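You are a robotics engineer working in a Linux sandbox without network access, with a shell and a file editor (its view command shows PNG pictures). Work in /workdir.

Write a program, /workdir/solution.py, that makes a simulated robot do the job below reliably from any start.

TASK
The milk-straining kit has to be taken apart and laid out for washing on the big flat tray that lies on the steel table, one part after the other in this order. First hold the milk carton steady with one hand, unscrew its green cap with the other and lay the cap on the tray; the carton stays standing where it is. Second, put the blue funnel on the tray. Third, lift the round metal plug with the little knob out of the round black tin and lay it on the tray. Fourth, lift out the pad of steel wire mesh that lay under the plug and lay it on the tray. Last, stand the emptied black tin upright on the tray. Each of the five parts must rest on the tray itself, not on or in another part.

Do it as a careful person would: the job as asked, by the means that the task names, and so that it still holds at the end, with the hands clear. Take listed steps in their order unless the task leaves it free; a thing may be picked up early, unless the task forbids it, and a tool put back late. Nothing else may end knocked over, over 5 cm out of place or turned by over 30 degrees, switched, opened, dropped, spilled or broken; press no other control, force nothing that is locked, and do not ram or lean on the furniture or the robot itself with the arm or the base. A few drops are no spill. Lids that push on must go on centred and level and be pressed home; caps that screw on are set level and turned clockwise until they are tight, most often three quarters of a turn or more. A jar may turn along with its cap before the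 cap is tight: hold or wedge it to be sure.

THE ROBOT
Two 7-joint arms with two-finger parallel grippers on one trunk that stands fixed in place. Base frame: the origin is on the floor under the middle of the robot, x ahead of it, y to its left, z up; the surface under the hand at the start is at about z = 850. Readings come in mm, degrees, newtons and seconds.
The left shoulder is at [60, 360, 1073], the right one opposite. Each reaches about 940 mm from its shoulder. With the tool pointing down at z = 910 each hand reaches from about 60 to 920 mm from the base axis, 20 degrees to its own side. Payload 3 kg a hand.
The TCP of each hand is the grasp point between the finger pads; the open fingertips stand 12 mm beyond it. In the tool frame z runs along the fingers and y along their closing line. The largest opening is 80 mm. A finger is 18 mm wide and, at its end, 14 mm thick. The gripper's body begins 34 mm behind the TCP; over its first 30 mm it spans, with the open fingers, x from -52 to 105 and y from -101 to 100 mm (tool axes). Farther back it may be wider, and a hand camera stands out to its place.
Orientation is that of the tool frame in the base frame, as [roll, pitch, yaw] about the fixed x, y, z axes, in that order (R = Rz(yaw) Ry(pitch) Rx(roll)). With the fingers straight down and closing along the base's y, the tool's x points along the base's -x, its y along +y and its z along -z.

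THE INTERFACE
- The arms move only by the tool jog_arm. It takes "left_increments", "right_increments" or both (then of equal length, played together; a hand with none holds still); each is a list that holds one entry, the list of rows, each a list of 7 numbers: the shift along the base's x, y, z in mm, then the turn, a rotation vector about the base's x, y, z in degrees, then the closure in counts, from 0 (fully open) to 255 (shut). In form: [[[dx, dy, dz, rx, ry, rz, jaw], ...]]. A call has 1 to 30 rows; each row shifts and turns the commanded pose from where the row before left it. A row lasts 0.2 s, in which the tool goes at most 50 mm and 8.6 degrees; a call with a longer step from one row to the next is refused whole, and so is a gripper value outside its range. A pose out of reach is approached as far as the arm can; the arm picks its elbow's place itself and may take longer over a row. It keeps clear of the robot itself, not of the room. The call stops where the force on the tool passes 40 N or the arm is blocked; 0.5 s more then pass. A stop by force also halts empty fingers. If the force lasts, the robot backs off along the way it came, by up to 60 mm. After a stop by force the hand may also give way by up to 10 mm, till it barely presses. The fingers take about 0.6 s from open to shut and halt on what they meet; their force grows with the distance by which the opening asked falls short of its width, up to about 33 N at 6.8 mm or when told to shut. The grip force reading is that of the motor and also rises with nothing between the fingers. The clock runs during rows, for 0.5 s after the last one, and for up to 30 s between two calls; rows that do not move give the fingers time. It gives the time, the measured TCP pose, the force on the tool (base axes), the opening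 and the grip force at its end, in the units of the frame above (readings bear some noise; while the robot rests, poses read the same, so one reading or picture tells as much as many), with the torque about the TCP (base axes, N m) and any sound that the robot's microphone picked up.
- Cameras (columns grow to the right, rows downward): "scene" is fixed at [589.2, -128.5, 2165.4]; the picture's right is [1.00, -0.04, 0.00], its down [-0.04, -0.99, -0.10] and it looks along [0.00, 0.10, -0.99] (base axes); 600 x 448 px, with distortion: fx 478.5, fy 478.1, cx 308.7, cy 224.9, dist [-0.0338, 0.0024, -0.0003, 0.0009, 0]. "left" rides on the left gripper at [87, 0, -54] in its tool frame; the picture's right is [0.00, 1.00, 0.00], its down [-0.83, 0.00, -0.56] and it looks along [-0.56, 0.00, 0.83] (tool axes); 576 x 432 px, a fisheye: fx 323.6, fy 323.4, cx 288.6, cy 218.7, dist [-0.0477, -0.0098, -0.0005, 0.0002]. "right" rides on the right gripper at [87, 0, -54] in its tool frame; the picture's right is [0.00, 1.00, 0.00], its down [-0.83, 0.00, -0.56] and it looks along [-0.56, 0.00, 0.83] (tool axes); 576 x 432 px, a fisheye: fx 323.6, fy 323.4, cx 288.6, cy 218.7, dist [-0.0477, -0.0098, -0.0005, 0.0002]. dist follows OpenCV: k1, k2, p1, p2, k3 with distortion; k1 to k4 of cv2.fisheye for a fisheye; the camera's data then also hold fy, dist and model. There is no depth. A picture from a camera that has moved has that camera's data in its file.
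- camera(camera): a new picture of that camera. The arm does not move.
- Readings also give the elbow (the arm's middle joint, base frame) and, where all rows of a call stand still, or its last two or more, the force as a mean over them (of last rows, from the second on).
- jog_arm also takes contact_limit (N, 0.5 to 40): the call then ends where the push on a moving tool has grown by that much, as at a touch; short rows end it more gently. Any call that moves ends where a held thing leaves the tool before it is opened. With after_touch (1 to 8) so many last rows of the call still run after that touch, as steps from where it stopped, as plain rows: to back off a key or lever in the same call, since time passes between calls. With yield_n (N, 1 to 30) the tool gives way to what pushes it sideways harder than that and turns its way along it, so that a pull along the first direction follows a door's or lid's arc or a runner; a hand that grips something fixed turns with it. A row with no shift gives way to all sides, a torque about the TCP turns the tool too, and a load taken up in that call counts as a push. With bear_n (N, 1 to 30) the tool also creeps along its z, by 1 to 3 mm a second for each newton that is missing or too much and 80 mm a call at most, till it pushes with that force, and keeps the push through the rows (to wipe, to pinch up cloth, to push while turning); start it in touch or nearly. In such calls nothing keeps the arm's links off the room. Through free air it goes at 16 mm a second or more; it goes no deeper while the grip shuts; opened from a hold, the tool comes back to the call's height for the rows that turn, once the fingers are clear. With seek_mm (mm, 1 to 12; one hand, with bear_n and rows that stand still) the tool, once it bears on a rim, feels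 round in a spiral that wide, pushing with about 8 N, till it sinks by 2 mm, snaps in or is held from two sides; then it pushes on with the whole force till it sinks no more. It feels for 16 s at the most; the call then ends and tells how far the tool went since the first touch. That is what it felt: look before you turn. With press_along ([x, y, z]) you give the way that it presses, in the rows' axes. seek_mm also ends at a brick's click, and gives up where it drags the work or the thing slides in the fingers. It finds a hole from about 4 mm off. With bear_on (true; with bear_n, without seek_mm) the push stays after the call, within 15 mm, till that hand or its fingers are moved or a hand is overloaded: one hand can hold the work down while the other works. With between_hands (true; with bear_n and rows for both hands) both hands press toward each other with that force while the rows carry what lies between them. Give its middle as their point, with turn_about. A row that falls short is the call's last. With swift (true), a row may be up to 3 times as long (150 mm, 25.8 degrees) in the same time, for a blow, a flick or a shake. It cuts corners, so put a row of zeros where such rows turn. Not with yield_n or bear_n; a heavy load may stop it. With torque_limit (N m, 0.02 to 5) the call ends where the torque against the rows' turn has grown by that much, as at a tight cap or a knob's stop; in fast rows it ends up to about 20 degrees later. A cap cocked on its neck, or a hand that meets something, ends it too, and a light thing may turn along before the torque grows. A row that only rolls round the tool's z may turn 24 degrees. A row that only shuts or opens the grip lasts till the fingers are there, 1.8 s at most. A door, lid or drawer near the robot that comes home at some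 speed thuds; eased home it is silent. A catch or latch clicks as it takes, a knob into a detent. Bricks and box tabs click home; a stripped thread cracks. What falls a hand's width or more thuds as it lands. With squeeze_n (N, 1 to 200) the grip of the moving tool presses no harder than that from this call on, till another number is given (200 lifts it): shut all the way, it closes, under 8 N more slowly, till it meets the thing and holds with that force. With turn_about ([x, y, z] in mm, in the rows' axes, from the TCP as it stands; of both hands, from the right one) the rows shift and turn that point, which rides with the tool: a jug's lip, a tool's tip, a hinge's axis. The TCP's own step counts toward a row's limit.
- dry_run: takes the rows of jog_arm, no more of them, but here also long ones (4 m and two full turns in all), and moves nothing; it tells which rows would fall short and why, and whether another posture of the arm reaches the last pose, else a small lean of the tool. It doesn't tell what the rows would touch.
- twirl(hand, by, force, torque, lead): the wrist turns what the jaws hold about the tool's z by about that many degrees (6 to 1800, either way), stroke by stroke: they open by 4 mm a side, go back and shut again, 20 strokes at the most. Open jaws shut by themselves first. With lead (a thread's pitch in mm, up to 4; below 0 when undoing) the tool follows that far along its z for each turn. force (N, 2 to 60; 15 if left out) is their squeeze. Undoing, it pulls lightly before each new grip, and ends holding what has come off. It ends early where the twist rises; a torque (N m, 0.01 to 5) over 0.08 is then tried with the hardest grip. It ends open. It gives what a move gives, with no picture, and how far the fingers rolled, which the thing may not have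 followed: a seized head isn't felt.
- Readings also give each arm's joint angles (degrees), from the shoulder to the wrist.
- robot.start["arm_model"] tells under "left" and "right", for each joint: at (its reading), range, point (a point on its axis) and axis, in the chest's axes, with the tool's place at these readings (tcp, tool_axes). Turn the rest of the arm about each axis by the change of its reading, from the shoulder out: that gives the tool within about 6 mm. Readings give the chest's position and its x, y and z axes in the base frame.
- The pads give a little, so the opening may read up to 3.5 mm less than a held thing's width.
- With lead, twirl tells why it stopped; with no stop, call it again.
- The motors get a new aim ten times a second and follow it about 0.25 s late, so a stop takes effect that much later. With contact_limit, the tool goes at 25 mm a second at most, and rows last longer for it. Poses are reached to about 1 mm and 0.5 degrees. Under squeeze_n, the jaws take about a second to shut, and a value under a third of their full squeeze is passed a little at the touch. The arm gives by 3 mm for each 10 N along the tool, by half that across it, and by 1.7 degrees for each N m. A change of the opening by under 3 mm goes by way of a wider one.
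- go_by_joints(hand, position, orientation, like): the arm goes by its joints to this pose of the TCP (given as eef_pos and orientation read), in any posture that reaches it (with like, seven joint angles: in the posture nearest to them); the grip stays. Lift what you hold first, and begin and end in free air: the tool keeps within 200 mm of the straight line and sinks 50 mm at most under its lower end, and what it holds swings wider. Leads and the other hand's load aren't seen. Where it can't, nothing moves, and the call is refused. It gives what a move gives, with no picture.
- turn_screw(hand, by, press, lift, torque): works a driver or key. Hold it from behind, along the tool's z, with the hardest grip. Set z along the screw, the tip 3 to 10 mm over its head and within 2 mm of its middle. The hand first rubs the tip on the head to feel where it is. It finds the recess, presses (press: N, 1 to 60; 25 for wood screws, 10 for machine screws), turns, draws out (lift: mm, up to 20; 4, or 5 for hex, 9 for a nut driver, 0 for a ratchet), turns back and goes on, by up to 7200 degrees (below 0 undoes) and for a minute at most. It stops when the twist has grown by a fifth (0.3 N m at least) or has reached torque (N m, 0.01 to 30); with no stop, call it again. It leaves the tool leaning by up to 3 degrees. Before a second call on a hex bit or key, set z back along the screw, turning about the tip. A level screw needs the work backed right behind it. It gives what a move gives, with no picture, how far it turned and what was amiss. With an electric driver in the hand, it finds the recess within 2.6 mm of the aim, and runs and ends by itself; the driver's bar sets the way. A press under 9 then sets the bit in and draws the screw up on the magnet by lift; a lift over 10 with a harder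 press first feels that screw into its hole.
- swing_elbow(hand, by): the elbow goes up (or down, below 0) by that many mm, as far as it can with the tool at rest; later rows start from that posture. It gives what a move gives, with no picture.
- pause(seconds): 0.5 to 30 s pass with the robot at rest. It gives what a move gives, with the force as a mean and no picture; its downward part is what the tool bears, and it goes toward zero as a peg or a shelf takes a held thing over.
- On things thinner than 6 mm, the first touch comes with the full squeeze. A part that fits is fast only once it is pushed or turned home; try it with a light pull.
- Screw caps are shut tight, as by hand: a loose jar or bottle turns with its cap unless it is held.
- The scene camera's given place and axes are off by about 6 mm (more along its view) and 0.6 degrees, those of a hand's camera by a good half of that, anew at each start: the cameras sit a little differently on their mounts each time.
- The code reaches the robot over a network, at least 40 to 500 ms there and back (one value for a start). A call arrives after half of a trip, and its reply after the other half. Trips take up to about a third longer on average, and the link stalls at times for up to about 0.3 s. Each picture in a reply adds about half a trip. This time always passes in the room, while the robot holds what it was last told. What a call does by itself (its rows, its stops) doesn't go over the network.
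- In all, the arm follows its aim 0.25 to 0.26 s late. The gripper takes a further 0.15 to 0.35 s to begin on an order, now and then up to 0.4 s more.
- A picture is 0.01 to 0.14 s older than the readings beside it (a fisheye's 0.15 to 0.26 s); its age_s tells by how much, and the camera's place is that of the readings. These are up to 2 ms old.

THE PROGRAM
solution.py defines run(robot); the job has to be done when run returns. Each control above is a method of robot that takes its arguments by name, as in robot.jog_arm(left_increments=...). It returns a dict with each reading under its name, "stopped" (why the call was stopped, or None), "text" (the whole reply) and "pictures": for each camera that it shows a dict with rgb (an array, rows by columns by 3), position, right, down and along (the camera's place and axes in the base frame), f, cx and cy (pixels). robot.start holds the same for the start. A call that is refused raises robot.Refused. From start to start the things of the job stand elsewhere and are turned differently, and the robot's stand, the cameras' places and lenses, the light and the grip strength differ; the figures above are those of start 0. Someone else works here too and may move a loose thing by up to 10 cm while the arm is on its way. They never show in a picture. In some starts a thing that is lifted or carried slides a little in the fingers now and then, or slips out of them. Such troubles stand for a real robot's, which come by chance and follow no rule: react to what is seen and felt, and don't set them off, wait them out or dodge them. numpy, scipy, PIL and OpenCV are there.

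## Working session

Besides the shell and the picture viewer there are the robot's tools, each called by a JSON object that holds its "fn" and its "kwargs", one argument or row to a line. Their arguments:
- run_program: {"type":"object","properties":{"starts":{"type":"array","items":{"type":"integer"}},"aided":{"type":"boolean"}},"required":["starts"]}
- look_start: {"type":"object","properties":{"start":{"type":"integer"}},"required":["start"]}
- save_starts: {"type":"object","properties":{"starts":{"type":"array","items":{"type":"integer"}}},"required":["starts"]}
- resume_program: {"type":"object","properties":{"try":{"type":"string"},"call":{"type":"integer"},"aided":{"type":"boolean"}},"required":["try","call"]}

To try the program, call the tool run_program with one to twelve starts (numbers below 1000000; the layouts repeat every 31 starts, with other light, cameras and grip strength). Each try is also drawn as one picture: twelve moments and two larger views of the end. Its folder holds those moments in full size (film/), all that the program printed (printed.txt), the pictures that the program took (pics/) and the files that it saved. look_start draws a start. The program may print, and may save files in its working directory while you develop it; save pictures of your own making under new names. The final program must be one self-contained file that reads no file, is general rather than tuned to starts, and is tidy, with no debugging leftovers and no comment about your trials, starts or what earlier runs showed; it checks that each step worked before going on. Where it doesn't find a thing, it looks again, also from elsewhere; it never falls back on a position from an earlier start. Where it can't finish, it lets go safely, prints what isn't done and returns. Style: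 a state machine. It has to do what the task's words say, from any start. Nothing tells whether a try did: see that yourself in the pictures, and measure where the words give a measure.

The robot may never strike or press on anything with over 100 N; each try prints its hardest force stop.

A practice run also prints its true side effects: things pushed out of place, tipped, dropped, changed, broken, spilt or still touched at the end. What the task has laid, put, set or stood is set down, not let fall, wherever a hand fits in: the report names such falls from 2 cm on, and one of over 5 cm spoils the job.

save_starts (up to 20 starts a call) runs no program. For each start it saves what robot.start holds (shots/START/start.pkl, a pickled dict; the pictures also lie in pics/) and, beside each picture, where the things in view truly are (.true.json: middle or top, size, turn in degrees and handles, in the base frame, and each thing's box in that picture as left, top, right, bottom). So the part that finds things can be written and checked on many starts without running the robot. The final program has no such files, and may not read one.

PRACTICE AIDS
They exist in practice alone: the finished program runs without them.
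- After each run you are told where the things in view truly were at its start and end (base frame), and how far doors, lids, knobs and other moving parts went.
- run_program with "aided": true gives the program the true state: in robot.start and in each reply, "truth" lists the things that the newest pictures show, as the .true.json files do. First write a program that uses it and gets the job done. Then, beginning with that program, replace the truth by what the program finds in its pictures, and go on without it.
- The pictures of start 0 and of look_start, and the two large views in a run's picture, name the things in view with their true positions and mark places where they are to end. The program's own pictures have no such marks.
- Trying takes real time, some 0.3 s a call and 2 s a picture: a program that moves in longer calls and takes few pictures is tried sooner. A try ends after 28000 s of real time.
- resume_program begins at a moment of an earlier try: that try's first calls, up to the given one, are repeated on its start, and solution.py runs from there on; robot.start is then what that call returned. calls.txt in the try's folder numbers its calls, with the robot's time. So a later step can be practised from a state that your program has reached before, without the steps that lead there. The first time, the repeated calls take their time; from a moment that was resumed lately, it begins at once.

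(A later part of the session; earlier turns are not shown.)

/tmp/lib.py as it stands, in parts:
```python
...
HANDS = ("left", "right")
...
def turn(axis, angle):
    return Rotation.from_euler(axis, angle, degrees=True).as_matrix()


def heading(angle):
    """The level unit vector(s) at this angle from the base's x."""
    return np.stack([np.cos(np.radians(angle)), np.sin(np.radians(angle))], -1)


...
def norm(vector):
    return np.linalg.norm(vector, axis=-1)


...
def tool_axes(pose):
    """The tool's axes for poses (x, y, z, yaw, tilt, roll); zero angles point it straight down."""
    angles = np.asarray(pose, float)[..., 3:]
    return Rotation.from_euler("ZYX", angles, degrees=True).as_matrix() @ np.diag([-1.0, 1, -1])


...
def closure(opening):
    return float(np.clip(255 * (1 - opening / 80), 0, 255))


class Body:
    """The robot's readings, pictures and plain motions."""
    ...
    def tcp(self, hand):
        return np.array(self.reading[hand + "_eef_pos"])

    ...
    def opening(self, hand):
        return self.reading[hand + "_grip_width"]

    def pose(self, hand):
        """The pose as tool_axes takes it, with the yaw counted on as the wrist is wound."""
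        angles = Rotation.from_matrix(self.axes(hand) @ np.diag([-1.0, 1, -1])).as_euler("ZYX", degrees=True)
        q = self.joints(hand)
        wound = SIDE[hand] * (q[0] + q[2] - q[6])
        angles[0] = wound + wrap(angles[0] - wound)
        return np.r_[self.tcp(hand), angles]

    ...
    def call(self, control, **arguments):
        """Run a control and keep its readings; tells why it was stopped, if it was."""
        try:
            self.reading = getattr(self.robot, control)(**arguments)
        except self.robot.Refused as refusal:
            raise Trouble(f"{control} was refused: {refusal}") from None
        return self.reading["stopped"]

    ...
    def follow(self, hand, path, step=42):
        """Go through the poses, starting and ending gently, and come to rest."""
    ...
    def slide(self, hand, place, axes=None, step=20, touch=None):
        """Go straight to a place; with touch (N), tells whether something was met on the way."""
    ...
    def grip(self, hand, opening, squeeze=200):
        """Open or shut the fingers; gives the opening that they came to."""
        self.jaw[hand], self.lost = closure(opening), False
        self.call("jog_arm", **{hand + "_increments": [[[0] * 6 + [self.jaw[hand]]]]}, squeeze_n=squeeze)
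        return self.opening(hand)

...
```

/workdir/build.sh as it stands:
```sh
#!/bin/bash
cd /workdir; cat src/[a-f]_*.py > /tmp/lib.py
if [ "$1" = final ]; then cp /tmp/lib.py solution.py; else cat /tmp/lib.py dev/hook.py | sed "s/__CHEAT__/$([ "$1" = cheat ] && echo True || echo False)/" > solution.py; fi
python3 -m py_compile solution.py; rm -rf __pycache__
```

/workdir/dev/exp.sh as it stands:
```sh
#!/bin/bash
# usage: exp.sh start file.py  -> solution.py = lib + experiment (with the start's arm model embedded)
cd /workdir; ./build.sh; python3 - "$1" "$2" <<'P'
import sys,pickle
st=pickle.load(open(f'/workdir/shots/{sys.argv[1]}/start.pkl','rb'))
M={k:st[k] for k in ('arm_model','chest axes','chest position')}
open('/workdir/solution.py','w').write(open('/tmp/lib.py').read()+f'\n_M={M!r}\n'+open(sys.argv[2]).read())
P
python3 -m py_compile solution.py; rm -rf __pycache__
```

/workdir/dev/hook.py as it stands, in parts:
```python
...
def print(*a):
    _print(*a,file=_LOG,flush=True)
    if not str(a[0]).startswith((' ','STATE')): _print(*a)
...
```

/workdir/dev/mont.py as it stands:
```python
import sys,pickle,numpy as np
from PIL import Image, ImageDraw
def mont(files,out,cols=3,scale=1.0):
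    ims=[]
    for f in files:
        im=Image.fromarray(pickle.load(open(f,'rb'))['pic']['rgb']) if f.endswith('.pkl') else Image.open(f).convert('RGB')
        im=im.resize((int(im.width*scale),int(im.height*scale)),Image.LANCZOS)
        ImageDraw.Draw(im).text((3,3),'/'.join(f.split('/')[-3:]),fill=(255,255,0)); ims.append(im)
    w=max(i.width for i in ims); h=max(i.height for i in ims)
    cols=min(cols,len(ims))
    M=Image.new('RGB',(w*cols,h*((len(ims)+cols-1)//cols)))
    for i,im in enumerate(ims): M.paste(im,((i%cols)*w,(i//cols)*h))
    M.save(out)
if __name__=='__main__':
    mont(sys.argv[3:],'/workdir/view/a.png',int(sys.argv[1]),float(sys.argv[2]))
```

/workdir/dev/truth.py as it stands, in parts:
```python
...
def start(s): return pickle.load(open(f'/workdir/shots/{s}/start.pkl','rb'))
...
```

```bash
cd /workdir; cat > dev/padlog.py <<'P'
import sys,re
for f in sys.argv[1:]:
    L=open(f).read().split('\n'); print('==',f)
    for i,l in enumerate(L):
        if l.startswith('STATE grasp pad'):
            fit=[x for x in L[max(0,i-4):i] if 'fit pad' in x][-1].split('err')[-1]
            out=[]
            for x in L[i+1:i+14]:
                if x.startswith('STATE'): break
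                m=re.match(r'\s+\d+ t=\S+ (\w+) \w \[(.*?)\] F \[(.*?)\] w (\S+) (\S+) q \[.*?\] ?(.*)',x)
                if m: out.append(f"z{m[2].split()[2]} F{m[3].split()[2]} w{m[4]}/{m[5]} {m[6][:12]}")
            print(fit,' | '.join(out[1:]))
P
python3 dev/padlog.py runs/014_start{2,3,7,9,12,13,14,15,16,17,18,19}/log.txt
```

```text
== runs/014_start2/log.txt
 [ 1.1 -0.6] z886.2 F-0.6 w79.9/0.2   | z886.2 F-0.6 w58.2/6.2   | z898.8 F0.3 w69.9/0.1 stopped in r
 [ 0.3 -0.5] z885.8 F-0.4 w79.6/0.0   | z885.6 F-0.2 w57.8/6.1   | z909.4 F-0.5 w56.9/3.8  
== runs/014_start3/log.txt
 [-0.3 -0.4] z885.5 F0.2 w80.1/0.1   | z885.4 F0. w58.7/8.0   | z909.8 F-0.3 w57.3/4.1  
== runs/014_start7/log.txt
 [ 0.2 -0.8] z887.4 F-0.8 w80.1/0.2   | z887.2 F-0.4 w58.5/7.4   | z908.6 F0.4 w70.9/0.1 stopped in r
 [ 0.3 -1.7] z884.8 F0.1 w80.2/0.1   | z884.8 F-0.4 w58.4/7.2   | z909.6 F0.3 w57.5/4.4  
== runs/014_start9/log.txt
 [-1.3 -0.6] z887.6 F0.3 w79.5/0.1   | z887.6 F-0.7 w56.8/16.5   | z887.5 F0.2 w59.0/0.0 stopped in r
 [-0.1  0.4] z886. F0. w80.1/0.2   | z885.9 F-1.5 w56.2/3.3 stopped in r | z910.9 F-0.4 w56.5/4.2  
== runs/014_start12/log.txt
 [ 0.3 -1.1] z887.4 F0.2 w79.5/0.0 stopped in r | z887.3 F0.1 w52.3/23.2   | z889.3 F2.2 w56.7/5.2 stopped in r
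 [1.  1.8] z888.4 F-0.3 w79.8/0.1 stopped in r | z887.7 F-0.5 w79.8/0.0 stopped in r | z888.4 F0.3 w79.8/0.1   | z888.5 F0.5 w55.5/7.3   | z888.9 F0.8 w59.2/1.5 stopped in r
 [0.4 2.2] z887.9 F1. w80.1/0.1 stopped in r | z888. F0.5 w54.4/34.2   | z890.4 F3.8 w56.3/2.6 stopped in r
 [0.7 1.6] z889.2 F-0.9 w79.8/0.0 stopped in r | z888.5 F0. w79.8/0.1 stopped in r | z889.6 F0.6 w79.8/0.1   | z889.3 F-0.5 w56.1/10.7   | z889.3 F0.8 w59.3/0.7 stopped in r
 [0.  1.5] z890.4 F0.7 w79.5/0.0 stopped in r | z890.2 F1.2 w79.5/0.0 stopped in r | z890.5 F0.3 w79.5/0.1   | z890.4 F-0.3 w57.1/5.7   | z915.4 F0.4 w56.3/3.0  
== runs/014_start13/log.txt
 [-0.9 -1.1] z885.5 F1. w79.8/0.0 stopped in r | z885.5 F0.9 w58.0/6.4   | z910.9 F0.1 w57.1/4.8  
== runs/014_start14/log.txt
 [0.5 0.7] z887.5 F1.2 w79.7/0.2 stopped in r | z887.5 F0. w56.6/11.8   | z888.2 F-0.3 w59.1/1.2 stopped in r
 [-0.2  0.4] z888.7 F0.1 w80.1/0.1 stopped in r | z888.1 F0.7 w80.1/0.1 stopped in r | z889. F0.6 w80.1/0.1   | z889.2 F2.7 w56.2/9.9   | z890.8 F3.8 w56.2/1.0 stopped in r
 [0.1 1.1] z885.8 F0.6 w79.9/0.0   | z885.7 F0.3 w56.1/9.0   | z887.9 F4.2 w57.5/4.0 stopped in r
 [-0.8  1.3] z887.8 F0.7 w79.8/0.2 stopped in r | z887.8 F0.4 w69.9/0.0  
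 [-0.6  1.1] z885.9 F-0.8 w79.4/0.0   | z885.9 F0.8 w57.7/7.0   | z903.1 F-0.1 w56.0/0.1 stopped in r
 [-0.7  1.3] z891.1 F1.6 w80.0/0.1 stopped in r | z891.2 F0.6 w80.0/0.0 stopped in r | z890.3 F2.2 w80.0/0.0   | z890.2 F0.2 w70.6/0.1 stopped in r
 [-1.7  0.2] z890.8 F0. w80.1/0.0 stopped in r | z890.8 F0.8 w80.1/0.0 stopped in r | z890.8 F0.4 w80.1/0.0   | z891.1 F1. w56.4/3.3 stopped in r | z916.2 F-0.2 w56.4/2.5  
== runs/014_start15/log.txt
 [ 0.  -1.2] z886.2 F-0.2 w79.8/0.0   | z886.2 F-0.2 w58.0/6.3   | z911.1 F0.4 w57.3/4.1  
== runs/014_start16/log.txt
 [-0.2 -1.5] z886.8 F0.3 w79.8/0.1   | z886.5 F-0.7 w62.5/16.9 stopped in r | z890. F0. w56.2/0.7 stopped in r
 [ 0.1 -0.6] z887.2 F-0.8 w80.0/0.0   | z887.1 F-0.7 w69.8/0.1 stopped in r
 [ 1.2 -0. ] z886.2 F0.6 w80.1/0.0   | z885.7 F0.1 w55.0/23.5   | z906.9 F-0.4 w70.9/0.0 stopped in r
 [0.8 0.2] z887.5 F0.4 w79.9/0.0 stopped in r | z887.5 F0.1 w71.0/0.0 stopped in r
 [1.  0.3] z887.9 F0.5 w79.9/0.1 stopped in r | z886.4 F0.6 w79.9/0.2   | z886.4 F2.3 w79.9/0.0   | z885.5 F0. w63.0/18.6 stopped in r | z885.5 F-0.3 w55.0/5.0 stopped in r
 [1.3 0.5] z885.5 F0.5 w79.7/0.1   | z886.4 F0.8 w59.7/2.2 stopped in r | z909.9 F0.4 w55.7/0.1  
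 [1.2 0.3] z887.9 F1.1 w80.1/0.1 stopped in r | z887.2 F0.4 w80.1/0.1 stopped in r | z888.6 F0. w80.1/0.0   | z888.5 F0. w55.8/8.0   | z890. F2.1 w58.7/7.9 stopped in r
 [1.4 0.5] z888.1 F0.8 w80.2/0.1 stopped in r | z887.8 F0.6 w80.2/0.0 stopped in r | z888.3 F0.7 w80.2/0.1   | z888. F0. w61.1/14.0 stopped in r | z913.7 F0.6 w55.7/0.0  
== runs/014_start17/log.txt
 [-0.9 -0.1] z887.4 F0. w79.8/0.0   | z887.3 F-0.2 w57.9/5.6   | z912.4 F-0.2 w57.3/4.5  
== runs/014_start18/log.txt
 [-1.4 -0.9] z885.4 F0.5 w79.8/0.0   | z885.2 F-0.4 w54.7/6.1 stopped in r | z910. F0.5 w56.5/0.1  
 [-1.7 -0.5] z890.9 F0.2 w80.1/0.0 stopped in r | z890.8 F0.2 w57.3/3.3 stopped in r | z916.1 F0.5 w55.9/0.1  
 [-1.7 -0.5] z890.8 F0.5 w80.0/0.0 stopped in r | z890.5 F-0.7 w80.0/0.1 stopped in r | z890.6 F0.1 w80.0/0.1   | z890.6 F0.4 w58.8/0.9 stopped in r | z914.9 F-0.3 w56.0/0.0  
 [-1.5 -0.9] z890.2 F-0.2 w80.2/0.1 stopped in r | z890.2 F0.2 w68.7/2.7 stopped in r | z915.6 F0.2 w55.5/0.0  
 [-0.6 -0.1] z885.4 F-0.8 w79.7/0.2   | z885.3 F0. w57.6/6.5   | z910.4 F-1.1 w57.0/4.0  
== runs/014_start19/log.txt
 [ 0.2 -0.8] z885.4 F0. w79.7/0.1   | z885.3 F0.6 w58.0/7.1   | z911.5 F-0.7 w57.3/4.5  
```

```bash
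cd /workdir; grep -A9 "STATE grasp pad" runs/014_start16/log.txt | grep -v "^--" | cut -c1-230 | sed 's/q \[[^]]*\]//' | head -50; ls runs/014_start16/ | head -30; ls runs/013_start8 | head -20; ls dev
```

```text
STATE grasp pad cpu 11
  89 t=254.1 jog5 r [371.  248.  955.1] F [-0.2  0.2 -0.1] w 79.8 0.1   
  90 t=258.9 jog19 r [369.5 249.6 886.8] F [-0.9  1.   0.3] w 79.8 0.1   
  91 t=261.7 jog1 r [369.2 249.6 886.5] F [ 0.3  0.4 -0.7] w 62.5 16.9  stopped in row 1 (right hand): the held thing left the tool; the commanded pose is now the 
  92 t=263.1 jog4 r [369.6 249.9 890. ] F [-0.3  0.3  0. ] w 56.2 0.7  stopped in row 2 (right hand): the held thing left the tool; the commanded pose is now the 
grasp (pad): the part slipped from the right hand
STATE recover pad cpu 11
  93 t=264.4 jog1 r [369.7 249.5 889.2] F [-0.2 -0.2 -1.3] w 80.0 0.1   
  94 t=266.4 jog5 r [368.5 247.7 948.4] F [-0.1  0.4  0.3] w 80.0 0.1   
STATE pick pad cpu 11
STATE grasp pad cpu 12
  99 t=277.1 jog5 r [365.5 247.5 956.3] F [ 0.6  0.1 -0.1] w 80.0 0.2   
  100 t=281.9 jog19 r [367.1 248.  887.2] F [ 0.8  0.6 -0.8] w 80.0 0.0   
  101 t=284.5 jog1 r [366.9 248.  887.1] F [-0.3 -0.6 -0.7] w 69.8 0.1  stopped in row 1 (right hand): the held thing left the tool; the commanded pose is now the 
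grasp (pad): the fingers did not close on the pad
STATE recover pad cpu 12
  102 t=286.1 jog1 r [366.9 248.  887. ] F [ 0.4 -0.3  0.7] w 80.1 0.0   
  103 t=288.1 jog5 r [366.9 247.8 946.8] F [-0.6 -0.3  0. ] w 80.1 0.0   
STATE pick pad cpu 12
  104 t=291.7 jog12 r [ 432.3  251.6 1122.5] F [-0.4  0.1 -0.2] w 80.1 0.0   
STATE grasp pad cpu 12
  108 t=298.6 jog5 r [369.2 246.  954.2] F [ 0.5 -0.6  0.1] w 80.1 0.0   
  109 t=303.4 jog19 r [366.3 246.4 886.2] F [-0.4  0.7  0.6] w 80.1 0.0   
   TRUTH moved pad [367.0, 248.0, 871.0] -> [368.0, 247.0, 874.0] yaw -100.0 tilt 1
  110 t=305.9 jog1 r [367.  246.7 885.7] F [-0.2  0.5  0.1] w 55.0 23.5   
  111 t=307.7 jog4 r [367.  245.6 906.9] F [-0.1  0.2 -0.4] w 70.9 0.0  stopped in row 4 (right hand): the held thing left the tool; the commanded pose is now the 
grasp (pad): the part slipped from the right hand
STATE recover pad cpu 12
  112 t=309.3 jog1 r [367.1 245.5 906.9] F [-0.4 -0.5  0.6] w 79.9 0.1   
  113 t=311.3 jog5 r [369.2 246.3 964.5] F [ 0.2  0.3 -0.1] w 79.9 0.1   
STATE grasp pad cpu 13
  118 t=322.9 jog5 r [372.3 241.3 954.5] F [0.5 0.1 0.7] w 79.9 0.1   
  119 t=327.8 jog19 r [372.6 243.6 887.5] F [-0.1 -0.7  0.4] w 79.9 0.0  stopped in row 19 (right hand): the force on the tool changed by as much as was asked; the 
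  120 t=330.4 jog1 r [372.7 243.5 887.5] F [ 0.3 -0.2  0.1] w 71.0 0.0  stopped in row 1 (right hand): the held thing left the tool; the commanded pose is now the 
grasp (pad): the fingers did not close on the pad
STATE recover pad cpu 13
  121 t=332.0 jog1 r [372.7 243.5 887.5] F [ 0.9 -0.3 -0.3] w 79.9 0.1   
  122 t=334.0 jog5 r [372.8 244.1 947. ] F [0.9 0.5 0.1] w 79.9 0.1   
STATE pick pad cpu 13
  123 t=338.2 jog15 r [ 336.8  298.5 1122. ] F [-0.8 -0.2 -0.5] w 79.9 0.0   
STATE grasp pad cpu 13
  127 t=345.4 jog5 r [373.5 246.4 955.3] F [0.  0.3 0.2] w 79.9 0.0   
  128 t=350.2 jog19 r [375.4 244.  887.9] F [-0.4  0.8  0.5] w 79.9 0.1  stopped in row 19 (right hand): the force on the tool changed by as much as was asked; the 
  129 t=351.9 jog4 r [373.7 245.2 886.4] F [-0.4 -1.   0.6] w 79.9 0.2   
  130 t=353.4 jog2 r [373.9 244.5 886.4] F [-1.3  1.3  2.3] w 79.9 0.0   
  131 t=356.1 jog1 r [373.9 244.  885.5] F [ 1.  -1.3  0. ] w 63.0 18.6  stopped in row 1 (right hand): the held thing left the tool; the commanded pose is now the 
  132 t=357.4 jog4 r [374.  243.8 885.5] F [ 0.   0.  -0.3] w 55.0 5.0  stopped in row 1 (right hand): the held thing left the tool; the commanded pose is now the 
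grasp (pad): the part slipped from the right hand
STATE recover pad cpu 13
  133 t=359.0 jog1 r [374.  244.  885.9] F [-1.1 -0.5 -0.1] w 79.7 0.2   
calls.txt
film
film.png
log.txt
pics
printed.txt
s005_survey_cap.pkl
s037_place_cap.pkl
s055_place_funnel.pkl
s073_place_plug.pkl
solution.py
v000_l_survey_cap.pkl
v000_r_survey_cap.pkl
v002_l_survey_cap.pkl
v004_r_survey_cap.pkl
v008_r_reach_carton_cap.pkl
v016_l_hold_carton_cap.pkl
v020_l_unscrew_cap.pkl
v044_l_confirm_cap.pkl
v047_r_pick_funnel.pkl
v049_r_pick_funnel.pkl
v062_r_confirm_funnel.pkl
v065_l_pick_plug.pkl
v067_l_pick_plug.pkl
v080_l_confirm_plug.pkl
v083_r_pick_pad.pkl
v086_r_pick_pad.pkl
v088_r_pick_pad.pkl
v096_r_pick_pad.pkl
v098_r_pick_pad.pkl
calls.txt
film
film.png
log.txt
pics
printed.txt
solution.py
v_881_54.pkl
v_881_58.pkl
v_889_48.pkl
v_889_54.pkl
v_889_58.pkl
v_892_48.pkl
v_892_54.pkl
v_892_58.pkl
base.py
cam.py
e_pad.py
exp.sh
hook.py
kin.py
mont.py
ov.py
padlog.py
t_hold.py
t_lay.py
t_reach.py
t_scene.py
t_see.py
t_see0.py
truth.py
```

```bash
cd /workdir; grep -B3 -A40 "STATE place pad" runs/014_start17/log.txt | cut -c1-200 | sed 's/q \[[^]]*\]//' | head -40; grep -B6 "fell short" runs/014_start{3,16}/log.txt | cut -c1-420
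```

```text
   TRUTH moved pad [371.0, 250.0, 871.0] -> [371.0, 251.0, 874.0] yaw -90.0 tilt 1
  93 t=207.7 jog1 r [369.4 251.  887.3] F [-0.1 -0.5 -0.2] w 57.9 5.6   
  94 t=209.1 jog4 r [371.1 251.5 912.4] F [-0.4 -0.1 -0.2] w 57.3 4.5   
STATE place pad cpu 11
  95 t=212.0 jog29 r [ 481.5  200.2 1025.3] F [ 0.5 -1.  -0.2] w 56.0 0.0  stopped in row 10 (right hand): the held thing left the tool; the commanded pose is now th 
place (pad): the part slipped from the right hand
STATE recover pad cpu 11
  96 t=213.2 jog1 r [ 480.1  200.7 1024.7] F [ 0.5  0.9 -0.3] w 80.0 0.1   
  97 t=214.4 jog3 r [ 479.8  200.9 1060.5] F [ 0.4 -0.5 -0.6] w 80.0 0.1   
STATE pick pad cpu 11
  98 t=219.8 jog24 r [ 379.1 -520.7 1298.1] F [ 0.2  0.  -1. ] w 80.0 0.1   
  99 t=223.6 jog15 l [ 534.6  160.2 1119.9] F [-0.1  0.1  0.2] w 79.7 0.1   
       fit carton 0.52 seen 0.96 z 850 err [-3.  -5.3]
     see carton 0.52 seen 0.96 [448.   59.7] z 850 yaw -56.5  err [-3.  -5.3] -1.5
       fit tin 0.61 seen 0.49 z 850 err [-0.2  0.3]
       fit pad 0.65 seen 1.00 z 850 err [-2.5 -1.9]
     see pad 0.65 seen 1.00 [523.5 187.1] z 850 yaw 0.0  err [-2.5 -1.9] 
pick (pad): the pad was not where it had been
STATE recover pad cpu 12
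STATE pick pad cpu 12
  101 t=225.8 jog6 l [ 577.2  149.8 1123.5] F [ 0.1  0.8 -0.6] w 79.7 0.1   
       fit carton 0.48 seen 1.00 z 850 err [-5.2 -6.7]
       fit tin 0.43 seen 0.41 z 850 err [ 9.9 -1.9]
       fit pad 0.64 seen 1.00 z 850 err [-2.   0.4]
     see pad 0.64 seen 1.00 [524.  189.4] z 850 yaw 0.0  err [-2.   0.4] 
pick (pad): neither hand can get at the pad
STATE recover pad cpu 12
STATE pick pad cpu 12
  103 t=227.9 jog5 l [ 578.2  150.7 1122.4] F [-0.8  0.6 -0.1] w 79.7 0.0   
       fit carton 0.48 seen 1.00 z 850 err [-5.1 -6.8]
       fit tin 0.41 seen 0.40 z 850 err [10.  -1.8]
       fit pad 0.65 seen 1.00 z 850 err [-1.5  1.2]
     see pad 0.65 seen 1.00 [524.5 190.2] z 850 yaw 0.0  err [-1.5  1.2] 
pick (pad): neither hand can get at the pad
STATE recover pad cpu 12
STATE pick pad cpu 12
  105 t=229.9 jog5 l [ 578.6  152.4 1120.9] F [-0.6 -0.6 -0.2] w 79.7 0.2   
       fit carton 0.45 seen 1.00 z 850 err [-7.4 -7.5]
       fit tin 0.41 seen 0.40 z 850 err [10.4 -1.6]
       fit pad 0.63 seen 1.00 z 850 err [-1.3  1.8]
runs/014_start3/log.txt-STATE pick tin cpu 11
runs/014_start3/log.txt-  97 t=228.2 jog24 l [ 379.9  520.8 1301.2] F [0.1 0.6 0.6] w 79.9 0.1 q [-22 -36  -7 120   6  91 -67]  
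runs/014_start3/log.txt-  98 t=234.1 jog23 r [ 436.3  252.4 1120.7] F [ 0.5  0.3 -0.3] w 80.0 0.1 q [ 54  55  -2  25  16 111  55]  
runs/014_start3/log.txt-       fit tin 0.74 seen 1.00 z 850 err [ 1.5 -1.5]
runs/014_start3/log.txt-     see tin 0.74 seen 1.00 [371.5 248.5] z 850 yaw 0.0  err [ 1.5 -1.5] 
runs/014_start3/log.txt-  100 t=235.4 jog11 r [ 433.6  245.9 1114.7] F [ 0.9 -0.2 -0.1] w 80.0 0.1 q [ 55  65 -18   7  31 118  56]  ['right hand out of reach, approached as far as the arm can: row 1 (row 1: joint 4 at its end (1 is at the shoulder); short by 6.0 mm and 1.0 degrees)']
runs/014_start3/log.txt:pick (tin): the right arm fell short
--
runs/014_start16/log.txt-  82 t=241.0 jog23 r [ 436.4  252.8 1121.3] F [-0.1  0.2  0.2] w 79.8 0.0 q [ 50  57  14  22   4 111  57]  
runs/014_start16/log.txt-       fit tin 0.76 seen 1.00 z 850 err [ 2.6 -0.6]
runs/014_start16/log.txt-     see tin 0.76 seen 1.00 [372.6 249.4] z 850 yaw 0.0  err [ 2.6 -0.6] 
runs/014_start16/log.txt-       fit pad 0.85 seen 1.00 z 854 err [-1.  -1.4]
runs/014_start16/log.txt-     see pad 0.85 seen 1.00 [369.  248.6] z 854 yaw 0.0  err [-1.  -1.4] 
runs/014_start16/log.txt-  84 t=243.3 jog10 r [ 425.6  255.8 1113.4] F [ 0.3  1.  -0.1] w 79.8 0.1 q [ 54  65  13   7   1 117  58]  ['right hand out of reach, approached as far as the arm can: row 2 (row 2: joint 4 at its end (1 is at the shoulder); short by 28.0 mm and 7.0 degrees)']
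runs/014_start16/log.txt:pick (pad): the right arm fell short
```

```bash
cd /workdir; cat dev/e_pad.py; cat runs/013_start8/printed.txt | cut -c1-200 | head -40; head -3 runs/013_start8/calls.txt | cut -c1-200; for s in 2 14 16 18 12; do grep -n -m1 -A2 "STATE grasp pad" runs/014_start$s/log.txt | cut -c1-60; done
```

```text
np.set_printoptions(precision=1,suppress=True,linewidth=170)
def run(robot):
    robot.start.update(_M); b=Body(robot); h='left'; log=open('log.txt','w')
    def tr(n): return next(t for t in b.reading['truth'] if t['name']==n)
    def P(*a): print(*a,file=log,flush=True)
    def pad(): return np.array(tr('steel scourer')['centre'])
    def tin(): return np.array(tr('cake tin')['centre'])[:2]
    robot.camera(camera=h); b.grip(h,80); yaw0=b.pose(h)[3]; al=[]
    def go(p,step=10,**k):
        for _ in range(4):
            try: return b.slide(h,np.array(p,float),step=step,**k)
            except Trouble: al.append((round(float(b.tcp(h)[2])),b.opening(h),b.reading[h+'_grip_force'],float(pad()[2])))
    def trial(dyaw,dx,z,op,move=None):
        yaw=yaw0+dyaw; al.clear()
        p=pad()[:2]+dx*heading(yaw) if z>886 else tin()
        b.follow(h,[[*p,930,yaw,0,0]]); go([*p,895]); go([*p,z],step=2,touch=4)
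        z1=b.tcp(h)[2]; d=(pad()[:2]-b.tcp(h)[:2])@turn('z',yaw)[:2,:2]; off=norm(pad()[:2]-tin())
        w=[b.grip(h,op)]; f=[b.reading[h+'_grip_force']]; rel=[]
        here=b.tcp(h)
        for q in ([0,0,50],[25,0,50],[0,0,50]):
            go(here+q,step=25); w.append(b.opening(h)); f.append(b.reading[h+'_grip_force']); rel.append(round(float(b.tcp(h)[2]-pad()[2]),1))
        ok=pad()[2]>890
        if ok and dyaw==0: import pickle; v=b.view(h); pickle.dump(dict(pic=v.picture,error=None,gains=1,opening=b.opening(h),hiding=v.hiding,truth={}),open(f'v_{z}_{op}.pkl','wb'))
        go(np.r_[tin()+(move or [0,0]),here[2]+(50 if 0 else 10)]); go(np.r_[tin()+(move or [0,0]),max(here[2],891)])
        P('yaw',dyaw,'op',op,'OK  ' if ok else 'LOST',f'z {z1:.1f} off {off:.0f}','d',d,'w',w,'f',f,'rel',rel,'alarms',al)
        b.grip(h,80); go(np.r_[b.tcp(h)[:2],930])
    for z in (892,889,881):
        for dyaw,dx in ((0,0),(45,3)):
            for op in (58,54,48):
                trial(dyaw,dx,z,op)
1 2.9 s jog_arm
2 3.1 s camera
3 6.2 s jog_arm
123:STATE grasp pad cpu 9
124-  84 t=205.6 jog5 r [372.8 199.8 956.7] F [-0.1  0.6  0.
125-  85 t=210.0 jog19 r [371.  200.9 886.2] F [-0.3  0.5 -0
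123:STATE grasp pad cpu 9
124-  83 t=196.8 jog5 l [420.3 203.7 956. ] F [ 0.4 -0.8  0.
125-  84 t=201.4 jog19 l [422.5 202.8 887.5] F [-0.3  0.2  1
137:STATE grasp pad cpu 11
138-  89 t=254.1 jog5 r [371.  248.  955.1] F [-0.2  0.2 -0.
139-  90 t=258.9 jog19 r [369.5 249.6 886.8] F [-0.9  1.   0
123:STATE grasp pad cpu 9
124-  84 t=196.9 jog5 l [416.9 199.1 955.3] F [ 0.3  0.4 -0.
125-  85 t=201.3 jog19 l [416.7 199.2 885.4] F [0.  0.4 0.5]
129:STATE grasp pad cpu 10
130-  86 t=211.2 jog5 r [370.2 247.7 954.3] F [ 0.2  0.1 -0.
131-  87 t=215.7 jog19 r [371.2 247.  887.4] F [0.7 0.3 0.2]
```

```bash
cd /workdir; python3 dev/mont.py 3 0.8 runs/013_start8/v_881_54.pkl runs/013_start8/v_889_58.pkl runs/013_start8/v_892_54.pkl; cut -c1-220 runs/013_start8/log.txt
```

```text
yaw 0 op 58 OK   z 892.6 off 1 d [-0.   0.2] w [59.0, 58.4, 58.4, 58.4] f [4.3, 1.3, 1.7, 1.7] rel [19.6, 20.0, 19.7] alarms []
yaw 0 op 54 OK   z 891.7 off 1 d [-0.2 -0.6] w [55.7, 54.8, 54.8, 54.8] f [5.2, 2.1, 2.2, 2.5] rel [20.3, 21.1, 20.6] alarms []
yaw 0 op 48 OK   z 891.3 off 1 d [-0.6  0.2] w [49.7, 49.0, 49.0, 49.0] f [6.7, 4.7, 4.4, 4.4] rel [20.5, 20.2, 20.5] alarms []
yaw 45 op 58 OK   z 891.5 off 1 d [-2.9 -0.1] w [57.9, 57.9, 57.9, 57.9] f [2.1, 2.7, 2.3, 2.2] rel [19.5, 18.8, 19.2] alarms []
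yaw 45 op 54 OK   z 892.3 off 3 d [-2.9 -0.4] w [55.6, 54.6, 54.5, 54.5] f [5.4, 2.9, 3.2, 2.9] rel [19.7, 19.5, 18.9] alarms []
yaw 45 op 48 LOST z 891.7 off 4 d [-3.5 -0.4] w [49.3, 47.6, 47.6, 47.6] f [4.7, 0.0, 0.2, 0.1] rel [72.1, 71.0, 72.2] alarms [(906, 47.6, 0.0, 871.0)]
yaw 0 op 58 OK   z 889.1 off 2 d [-0.  -0.1] w [58.7, 58.2, 58.2, 58.2] f [3.1, 1.9, 2.0, 2.0] rel [16.6, 17.3, 17.1] alarms []
yaw 0 op 54 OK   z 888.8 off 0 d [0.3 0.3] w [55.0, 54.8, 54.8, 54.8] f [3.5, 3.2, 3.1, 3.2] rel [15.7, 16.7, 16.0] alarms []
yaw 0 op 48 OK   z 889.1 off 0 d [-0.4 -0.6] w [49.9, 49.0, 49.0, 49.0] f [6.5, 5.8, 5.8, 5.5] rel [17.7, 17.6, 17.5] alarms []
yaw 45 op 58 OK   z 888.6 off 1 d [-3.3  0.1] w [59.4, 58.8, 58.8, 58.8] f [5.4, 3.3, 2.1, 2.8] rel [15.6, 16.0, 16.2] alarms []
yaw 45 op 54 OK   z 889.4 off 4 d [-3.1  0.3] w [55.9, 55.1, 55.1, 55.1] f [7.1, 3.7, 3.9, 4.5] rel [16.4, 15.7, 16.2] alarms []
yaw 45 op 48 LOST z 889.2 off 2 d [-3.   0.1] w [52.4, 47.5, 47.5, 47.5] f [12.5, 0.0, 0.1, 0.0] rel [67.9, 67.2, 68.5] alarms [(919, 47.5, 0.1, 871.0)]
yaw 0 op 58 OK   z 883.7 off 5 d [-4.7 -0.1] w [59.1, 58.7, 58.7, 58.7] f [3.5, 2.7, 2.5, 3.7] rel [11.5, 11.5, 11.5] alarms []
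yaw 0 op 54 OK   z 883.4 off 4 d [-4.4 -0.1] w [55.4, 55.0, 55.0, 55.0] f [4.5, 5.1, 4.5, 4.5] rel [11.5, 11.3, 11.3] alarms []
yaw 0 op 48 LOST z 883.5 off 4 d [-4.1 -0.8] w [51.1, 47.2, 47.2, 47.2] f [10.8, 0.0, 0.1, 0.1] rel [62.3, 62.4, 62.2] alarms [(919, 47.2, 0.0, 871.0)]
yaw 45 op 58 OK   z 884.0 off 2 d [-0.3  2.6] w [59.3, 59.0, 59.0, 59.0] f [3.9, 3.4, 3.4, 3.5] rel [12.6, 12.1, 12.1] alarms []
yaw 45 op 54 OK   z 883.7 off 0 d [-0.2  0. ] w [57.2, 54.7, 54.8, 54.7] f [11.4, 5.5, 5.4, 5.0] rel [11.9, 11.4, 11.0] alarms []
yaw 45 op 48 OK   z 883.6 off 1 d [-0.2 -0.5] w [51.2, 49.5, 49.5, 49.5] f [12.5, 8.5, 8.0, 8.1] rel [11.9, 12.5, 12.0] alarms []
```

View /workdir/view/a.png

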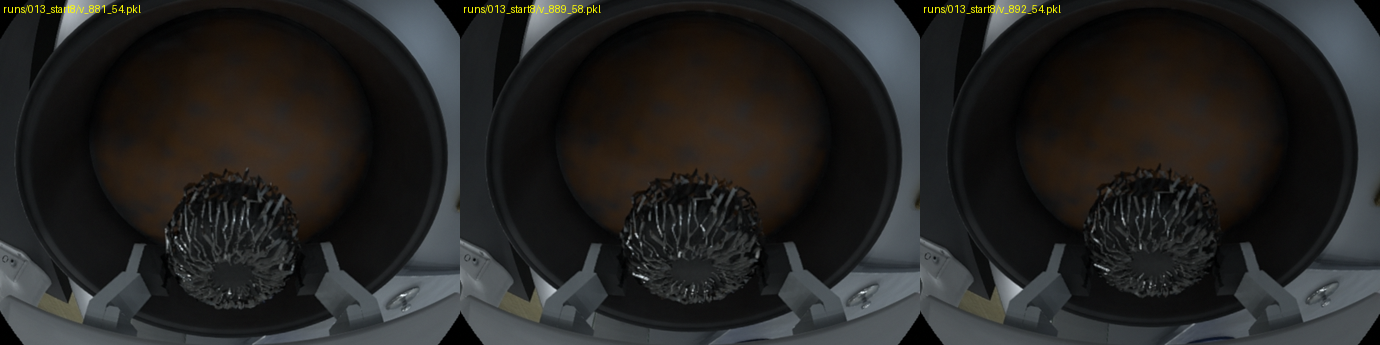

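```bash
cd /workdir; cat > dev/e_pad.py <<'P'
np.set_printoptions(precision=1,suppress=True,linewidth=170)
def run(robot):
    robot.start.update(_M); b=Body(robot); h=min(HANDS,key=lambda h:b.tcp(h)[2]); log=open('log.txt','w')
    def tr(n): return next(t for t in b.reading['truth'] if t['name']==n)
    def P(*a): print(*a,file=log,flush=True)
    def pad(): return np.array(tr('steel scourer')['centre'])
    def tin(): return np.array(tr('cake tin')['centre'])[:2]
    b.grip(h,80); yaw0=b.pose(h)[3]; al=[]
    def go(p,step=10,**k):
        for _ in range(4):
            try: return b.slide(h,np.array(p,float),step=step,**k)
            except Trouble: al.append((round(float(b.tcp(h)[2])),b.opening(h),b.reading[h+'_grip_force'],float(pad()[2])))
    def trial(z,op,mode,dx):
        yaw=yaw0; al.clear()
        p=pad()[:2]+dx*heading(yaw)
        b.follow(h,[[*p,930,yaw,0,0]]); go([*p,897]); go([*p,z],step=2,touch=3)
        z1=b.tcp(h)[2]; d=(pad()[:2]-b.tcp(h)[:2])@turn('z',yaw)[:2,:2]; off=norm(pad()[:2]-tin())
        if mode=='ramp':
            ops=np.linspace(76,op,max(2,int((76-op)/3.2)+1))
            b.jaw[h]=closure(op); st=b.call('jog_arm',**{h+'_increments':[[[0]*6+[closure(o)] for o in ops]]})
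            w=[b.opening(h)]
        else: w=[b.grip(h,op)]; st=b.reading['stopped']
        f=[b.reading[h+'_grip_force']]; rel=[]
        here=b.tcp(h)
        for q in ([0,0,75],[60,0,75],[0,0,75]):
            go(here+q,step=28); w.append(b.opening(h)); f.append(b.reading[h+'_grip_force']); rel.append(round(float(b.tcp(h)[2]-pad()[2]),1))
            if rel[-1]>40: break
        ok=pad()[2]>890
        go(np.r_[tin(),here[2]+15],step=20); go(np.r_[tin(),892])
        P(mode,'op',op,'OK  ' if ok else 'LOST',f'z {z1:.1f} off {off:.0f}','d',d,'w',w,'f',f,'rel',rel,'ST'*bool(st),al)
        b.grip(h,80); go(np.r_[b.tcp(h)[:2],930])
    for op in (66,63,60):
        for mode in ('step','ramp'):
            for z,dx in ((892,0),(886,2)):
                trial(z,op,mode,dx)
    for z,dx in ((892,0),(886,2)): trial(z,56,'ramp',dx)
P
dev/exp.sh 16 dev/e_pad.py
```

```text
(no output)
```

{"fn": "resume_program", "kwargs": {
  "try": "014_start16",
  "call": 88,
  "aided": true
}}

```text
start 16: the program ran to its end; ended at 530 s after 148 calls; force stops 0; side effects: none; picture: runs/015_start16/film.png
truly, at the start (base frame, mm): long life milk carton middle [371.0, -72.0, 951.0], turned 156.0 degrees; funnel middle [497.0, -225.0, 912.0], turned 96.0 degrees; baking tray middle [838.0, -128.0, 860.0], turned 92.0 degrees; plug middle [370.0, 250.0, 902.0], turned -90.0 degrees; steel scourer middle [370.0, 250.0, 871.0], turned -90.0 degrees; cake tin middle [370.0, 250.0, 887.0], turned -90.0 degrees; lid middle [371.0, -72.0, 1051.0], turned 156.0 degrees; pastry brush middle [620.0, 400.0, 855.0], turned -78.0 degrees; deep steel basin middle [452.0, -490.0, 889.0], turned -90.0 degrees
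truly, at the end (base frame, mm): long life milk carton middle [371.0, -72.0, 951.0], turned 156.0 degrees; funnel middle [813.0, -296.0, 916.0], turned 99.0 degrees; baking tray middle [838.0, -128.0, 860.0], turned 92.0 degrees; plug middle [719.0, 74.0, 867.0], turned -101.0 degrees; steel scourer middle [373.0, 228.0, 871.0], turned -103.0 degrees; cake tin middle [371.0, 252.0, 887.0], turned -90.0 degrees; pastry brush middle [620.0, 400.0, 855.0], turned -78.0 degrees
```

{"fn": "resume_program", "kwargs": {
  "try": "014_start14",
  "call": 82,
  "aided": true
}}

```text
start 14: the program ran to its end; ended at 416 s after 135 calls; force stops 0; side effects: none; picture: runs/016_start14/film.png
truly, at the start (base frame, mm): long life milk carton middle [523.0, 14.0, 951.0], turned 158.0 degrees; funnel middle [462.0, -213.0, 912.0], turned 63.0 degrees; baking tray middle [800.0, -60.0, 860.0], turned -90.0 degrees; plug middle [420.0, 200.0, 902.0], turned -90.0 degrees; steel scourer middle [420.0, 200.0, 871.0], turned -90.0 degrees; cake tin middle [420.0, 200.0, 887.0], turned -90.0 degrees; lid middle [523.0, 14.0, 1051.0], turned 158.0 degrees; pastry brush middle [670.0, 350.0, 855.0], turned -78.0 degrees
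truly, at the end (base frame, mm): long life milk carton middle [523.0, 14.0, 951.0], turned 158.0 degrees; funnel middle [823.0, -230.0, 916.0], turned 68.0 degrees; baking tray middle [800.0, -60.0, 860.0], turned -90.0 degrees; plug middle [673.0, 156.0, 867.0], turned -85.0 degrees; steel scourer middle [416.0, 200.0, 871.0], turned -84.0 degrees; cake tin middle [420.0, 200.0, 887.0], turned -90.0 degrees; pastry brush middle [670.0, 350.0, 855.0], turned -78.0 degrees; deep steel basin middle [502.0, -539.0, 889.0], turned -90.0 degrees
```

```bash
cd /workdir; cut -c1-200 runs/015*/log.txt runs/016*/log.txt
```

```text
step op 66 LOST z 892.4 off 0 d [-0.8  0.1] w [65.9, 65.9] f [0.0, 0.0] rel [95.0]  []
step op 66 OK   z 886.6 off 0 d [-3.3  0.1] w [66.0, 65.9, 66.5, 66.3] f [0.0, 0.8, 0.7, 1.5] rel [15.2, 15.0, 14.9] ST []
ramp op 66 LOST z 891.8 off 2 d [ 0.5 -0.1] w [66.0, 66.0] f [0.1, 0.0] rel [95.5]  []
ramp op 66 LOST z 885.8 off 2 d [-1.3 -1. ] w [63.5, 65.9, 65.7] f [3.0, 2.7, 0.0] rel [13.9, 88.2] ST []
step op 63 OK   z 892.2 off 1 d [ 0.5 -1.1] w [62.6, 63.0, 63.0, 63.0] f [0.3, 0.6, 0.3, 0.3] rel [20.7, 20.5, 20.9] ST []
step op 63 LOST z 886.4 off 1 d [-2.5 -0.3] w [61.5, 63.5, 62.9] f [21.8, 1.1, 0.0] rel [15.2, 92.6]  [(887, 63.9, 2.2, 872.0)]
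ramp op 63 OK   z 892.7 off 45 d [-0.5  0.4] w [63.4, 63.0, 63.0, 63.0] f [1.3, 0.6, 0.0, 0.3] rel [20.8, 21.2, 20.8]  []
ramp op 63 OK   z 885.3 off 1 d [-1.5 -0.4] w [63.6, 63.0, 63.0, 63.0] f [3.2, 2.5, 1.7, 2.1] rel [11.4, 12.2, 12.0]  [(888, 63.0, 2.3, 876.0)]
step op 60 OK   z 893.0 off 2 d [-0.5  0. ] w [59.7, 60.2, 60.2, 60.2] f [0.1, 1.0, 0.7, 0.7] rel [21.7, 21.8, 21.3] ST []
step op 60 LOST z 886.6 off 2 d [-3.   0.3] w [60.3, 60.0] f [8.9, 0.0] rel [91.4]  [(887, 61.5, 3.2, 873.0), (887, 62.0, 3.8, 875.0)]
ramp op 60 OK   z 892.7 off 5 d [-0.8  0.5] w [58.2, 60.1, 60.1, 60.1] f [3.8, 1.6, 1.0, 0.7] rel [21.4, 21.1, 21.3] ST []
ramp op 60 LOST z 885.5 off 1 d [-2.6 -0.1] w [62.9, 59.5] f [0.7, 0.2] rel [87.4] ST [(906, 67.4, 0.0, 871.0)]
ramp op 56 LOST z 891.9 off 1 d [ 0.4 -0.3] w [54.5, 56.1] f [3.6, 0.1] rel [93.3] ST [(914, 56.1, 0.1, 883.0)]
ramp op 56 LOST z 891.0 off 12 d [-1.7  0.4] w [59.8, 56.4] f [0.8, 0.1] rel [95.3] ST [(900, 46.6, 1.3, 871.0)]
step op 66 LOST z 892.3 off 2 d [ 0.7 -0.3] w [65.9, 65.9] f [0.1, 0.1] rel [96.0]  []
step op 66 LOST z 885.7 off 1 d [-2.1 -0.6] w [63.8, 66.1] f [2.7, 0.0] rel [90.0] ST []
ramp op 66 LOST z 892.1 off 0 d [0.5 0.7] w [66.1, 66.1] f [0.0, 0.1] rel [97.8]  []
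ramp op 66 OK   z 886.2 off 0 d [-2.  -0.3] w [65.9, 66.0, 66.0, 66.2] f [0.0, 0.5, 0.9, 0.5] rel [15.4, 15.0, 14.9] ST []
step op 63 LOST z 891.8 off 3 d [-0.6 -0.7] w [61.8, 62.8] f [4.4, 0.1] rel [95.8]  []
step op 63 OK   z 884.5 off 3 d [-1.5  0.5] w [62.9, 63.5, 63.5, 63.5] f [0.7, 1.7, 1.3, 1.2] rel [12.6, 13.2, 13.0] ST []
ramp op 63 LOST z 891.0 off 2 d [ 0.  -0.4] w [56.9, 62.7] f [11.1, 0.0] rel [95.0]  []
ramp op 63 LOST z 886.6 off 3 d [-0.7  1. ] w [63.3, 63.4] f [0.0, 0.1] rel [73.5] ST []
step op 60 LOST z 891.9 off 4 d [0.5 0.4] w [73.7, 59.6] f [0.0, 0.0] rel [94.8] ST [(937, 62.9, 0.0, 871.0)]
step op 60 LOST z 885.9 off 9 d [-1.5  0.1] w [60.7, 60.7] f [11.7, 0.1] rel [89.5]  [(887, 62.7, 0.0, 871.0)]
ramp op 60 LOST z 891.8 off 8 d [-0.6 -1.4] w [62.2, 59.9] f [3.3, 0.0] rel [96.3] ST []
ramp op 60 OK   z 886.2 off 8 d [-2.  -0.6] w [52.6, 60.3, 60.3, 60.3] f [7.2, 1.8, 2.2, 2.4] rel [14.3, 14.7, 14.4] ST []
ramp op 56 LOST z 892.0 off 2 d [-0.3  0.3] w [53.5, 55.7] f [3.4, 0.1] rel [96.1] ST []
ramp op 56 LOST z 887.0 off 3 d [-0.6 -0.6] w [59.5, 56.2] f [0.0, 0.0] rel [90.3] ST []
```

```bash
cd /workdir; cat > dev/e_pad.py <<'P'
np.set_printoptions(precision=1,suppress=True,linewidth=170)
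def run(robot):
    robot.start.update(_M); b=Body(robot); h=min(HANDS,key=lambda h:b.tcp(h)[2]); log=open('log.txt','w')
    def tr(n): return next(t for t in b.reading['truth'] if t['name']==n)
    def P(*a): print(*a,file=log,flush=True)
    def pad(): return np.array(tr('steel scourer')['centre'])
    def tin(): return np.array(tr('cake tin')['centre'])[:2]
    def st(): return f"{b.opening(h):.0f}/{b.reading[h+'_grip_force']:.1f}/{pad()[2]:.0f}"+'!'*bool(b.reading['stopped'])
    b.grip(h,80); yaw0=b.pose(h)[3]; al=[]
    def go(p,step=10,axes=None,**k):
        for _ in range(4):
            try: return b.slide(h,np.array(p,float),axes,step=step,**k)
            except Trouble: al.append(st())
    def trial(mode,op,sq=200,dyaw=0):
        yaw=yaw0+dyaw; al.clear(); level=tool_axes([0,0,0,yaw,0,0])
        p=pad()[:2]
        b.follow(h,[[*p,915,yaw,0,0]])
        if mode=='deep':
            go([*p,892],step=5); q=tin()+27*heading(yaw+90); go([*q,892],step=4); go([*q,874],axes=tool_axes([0,0,0,yaw,0,10]),step=2,touch=3)
        else: go([*p,884],step=3,touch=3)
        z1=b.tcp(h)[2]; d=(pad()[:2]-b.tcp(h)[:2])@turn('z',yaw)[:2,:2]; out=[]
        if mode=='rise':
            b.jaw[h]=closure(op); b.call('jog_arm',**{h+'_increments':[[[0,0,dz,0,0,0,closure(o)] for dz,o in ((0,72),(0,68),(0,65),(1,62),(2,op),(3,op),(3,op))]]},squeeze_n=sq); out.append(st())
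        else:
            b.grip(h,op,sq); out.append(st())
            for _ in range(3): b.call('pause',seconds=0.5); out.append(st())
        here=b.tcp(h); out.append('|')
        for q in ([0,0,75],[60,0,75]):
            go(here+q,step=28); out.append(st())
            if pad()[2]<890: break
        ok=pad()[2]>890
        go(np.r_[tin(),935],step=25,axes=level)
        if ok: go(np.r_[tin(),892])
        P(mode,op,sq,dyaw,'OK  ' if ok else 'LOST',f'z {z1:.1f}','d',d,*out,al)
        b.grip(h,80)
    for _ in range(2):
        trial('deep',64); trial('deep',58)
        trial('level',62,12); trial('level',0,2); trial('rise',58)
    for dy in (30,-30,60): trial('level',60,200,dy)
P
dev/exp.sh 16 dev/e_pad.py
```

```text
(no output)
```

{"fn": "resume_program", "kwargs": {
  "try": "014_start16",
  "call": 88,
  "aided": true
}}

```text
start 16: the program ran to its end; ended at 524 s after 143 calls; force stops 0; side effects: none; picture: runs/017_start16/film.png
truly, at the start (base frame, mm): long life milk carton middle [371.0, -72.0, 951.0], turned 156.0 degrees; funnel middle [497.0, -225.0, 912.0], turned 96.0 degrees; baking tray middle [838.0, -128.0, 860.0], turned 92.0 degrees; plug middle [370.0, 250.0, 902.0], turned -90.0 degrees; steel scourer middle [370.0, 250.0, 871.0], turned -90.0 degrees; cake tin middle [370.0, 250.0, 887.0], turned -90.0 degrees; lid middle [371.0, -72.0, 1051.0], turned 156.0 degrees; pastry brush middle [620.0, 400.0, 855.0], turned -78.0 degrees; deep steel basin middle [452.0, -490.0, 889.0], turned -90.0 degrees
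truly, at the end (base frame, mm): long life milk carton middle [371.0, -72.0, 951.0], turned 156.0 degrees; funnel middle [813.0, -296.0, 916.0], turned 99.0 degrees; baking tray middle [838.0, -128.0, 860.0], turned 92.0 degrees; plug middle [719.0, 74.0, 867.0], turned -101.0 degrees; steel scourer middle [369.0, 252.0, 871.0], turned -101.0 degrees; cake tin middle [370.0, 251.0, 887.0], turned -90.0 degrees; pastry brush middle [620.0, 400.0, 855.0], turned -78.0 degrees; lid middle [703.0, -47.0, 859.0], turned 155.0 degrees
```

```bash
cd /workdir; cut -c1-200 runs/017*/log.txt
```

```text
deep 64 200 0 OK   z 889.5 d [-1.2 -4.9] 64/2.2/871 60/16.0/873 64/0.7/872 64/0.9/872 | 64/1.0/944 64/0.6/948 ['64/1.1/875!']
deep 58 200 0 LOST z 892.1 d [ 0.7 -5.7] 56/3.0/873! 73/0.2/871 62/1.3/872 61/0.0/871 | 58/0.1/871 []
level 62 12 0 OK   z 890.6 d [ 0.3 -1. ] 63/2.0/872 62/1.1/872 62/0.9/872 62/1.6/872 | 62/0.8/947 62/1.4/946 []
level 0 2 0 OK   z 886.5 d [ 0.6 -0.5] 66/0.6/871 65/1.9/872 65/1.6/872 65/1.3/872 | 66/0.8/947 66/1.2/946 []
rise 58 200 0 LOST z 884.0 d [ 0.2 -0.1] 60/0.0/871! | 58/0.1/871 ['72/0.7/871!']
deep 64 200 0 LOST z 890.1 d [ 3.4 -6.2] 64/0.2/871 64/0.2/871 64/0.1/871 64/0.1/871 | 64/0.1/871 []
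deep 58 200 0 OK   z 885.2 d [ 5.1 -2.5] 58/7.8/872 56/18.5/872 59/2.4/871 59/2.2/871 | 59/2.3/945 59/2.0/946 []
level 62 12 0 LOST z 884.9 d [ 0.9 -2.3] 64/8.2/872 63/1.1/872 56/10.8/872 76/0.1/871 | 61/24.9/944 62/0.1/871 ['62/0.0/871!']
level 0 2 0 OK   z 885.7 d [1.4 0.6] 67/7.3/872 61/4.6/872 59/2.7/872 58/1.1/872 | 62/1.6/945 62/1.7/946 []
rise 58 200 0 LOST z 885.6 d [ 2.2 -0. ] 61/0.0/871! | 58/0.0/871 ['59/0.1/871!']
level 60 200 30 OK   z 885.5 d [ 0.6 -0. ] 62/12.6/873 60/6.3/872 59/1.1/873 75/0.0/871 | 60/2.8/947 60/2.7/949 ['60/2.8/947!']
level 60 200 -30 OK   z 885.0 d [-0.3 -0.8] 60/9.7/872 60/2.0/872 61/5.3/872 56/15.0/872 | 60/2.2/946 60/2.2/947 ['61/2.9/872!']
level 60 200 60 OK   z 884.9 d [0.6 1.1] 61/9.0/873 60/1.9/872 60/2.1/872 60/2.5/872 | 60/1.7/945 60/2.5/946 []
```

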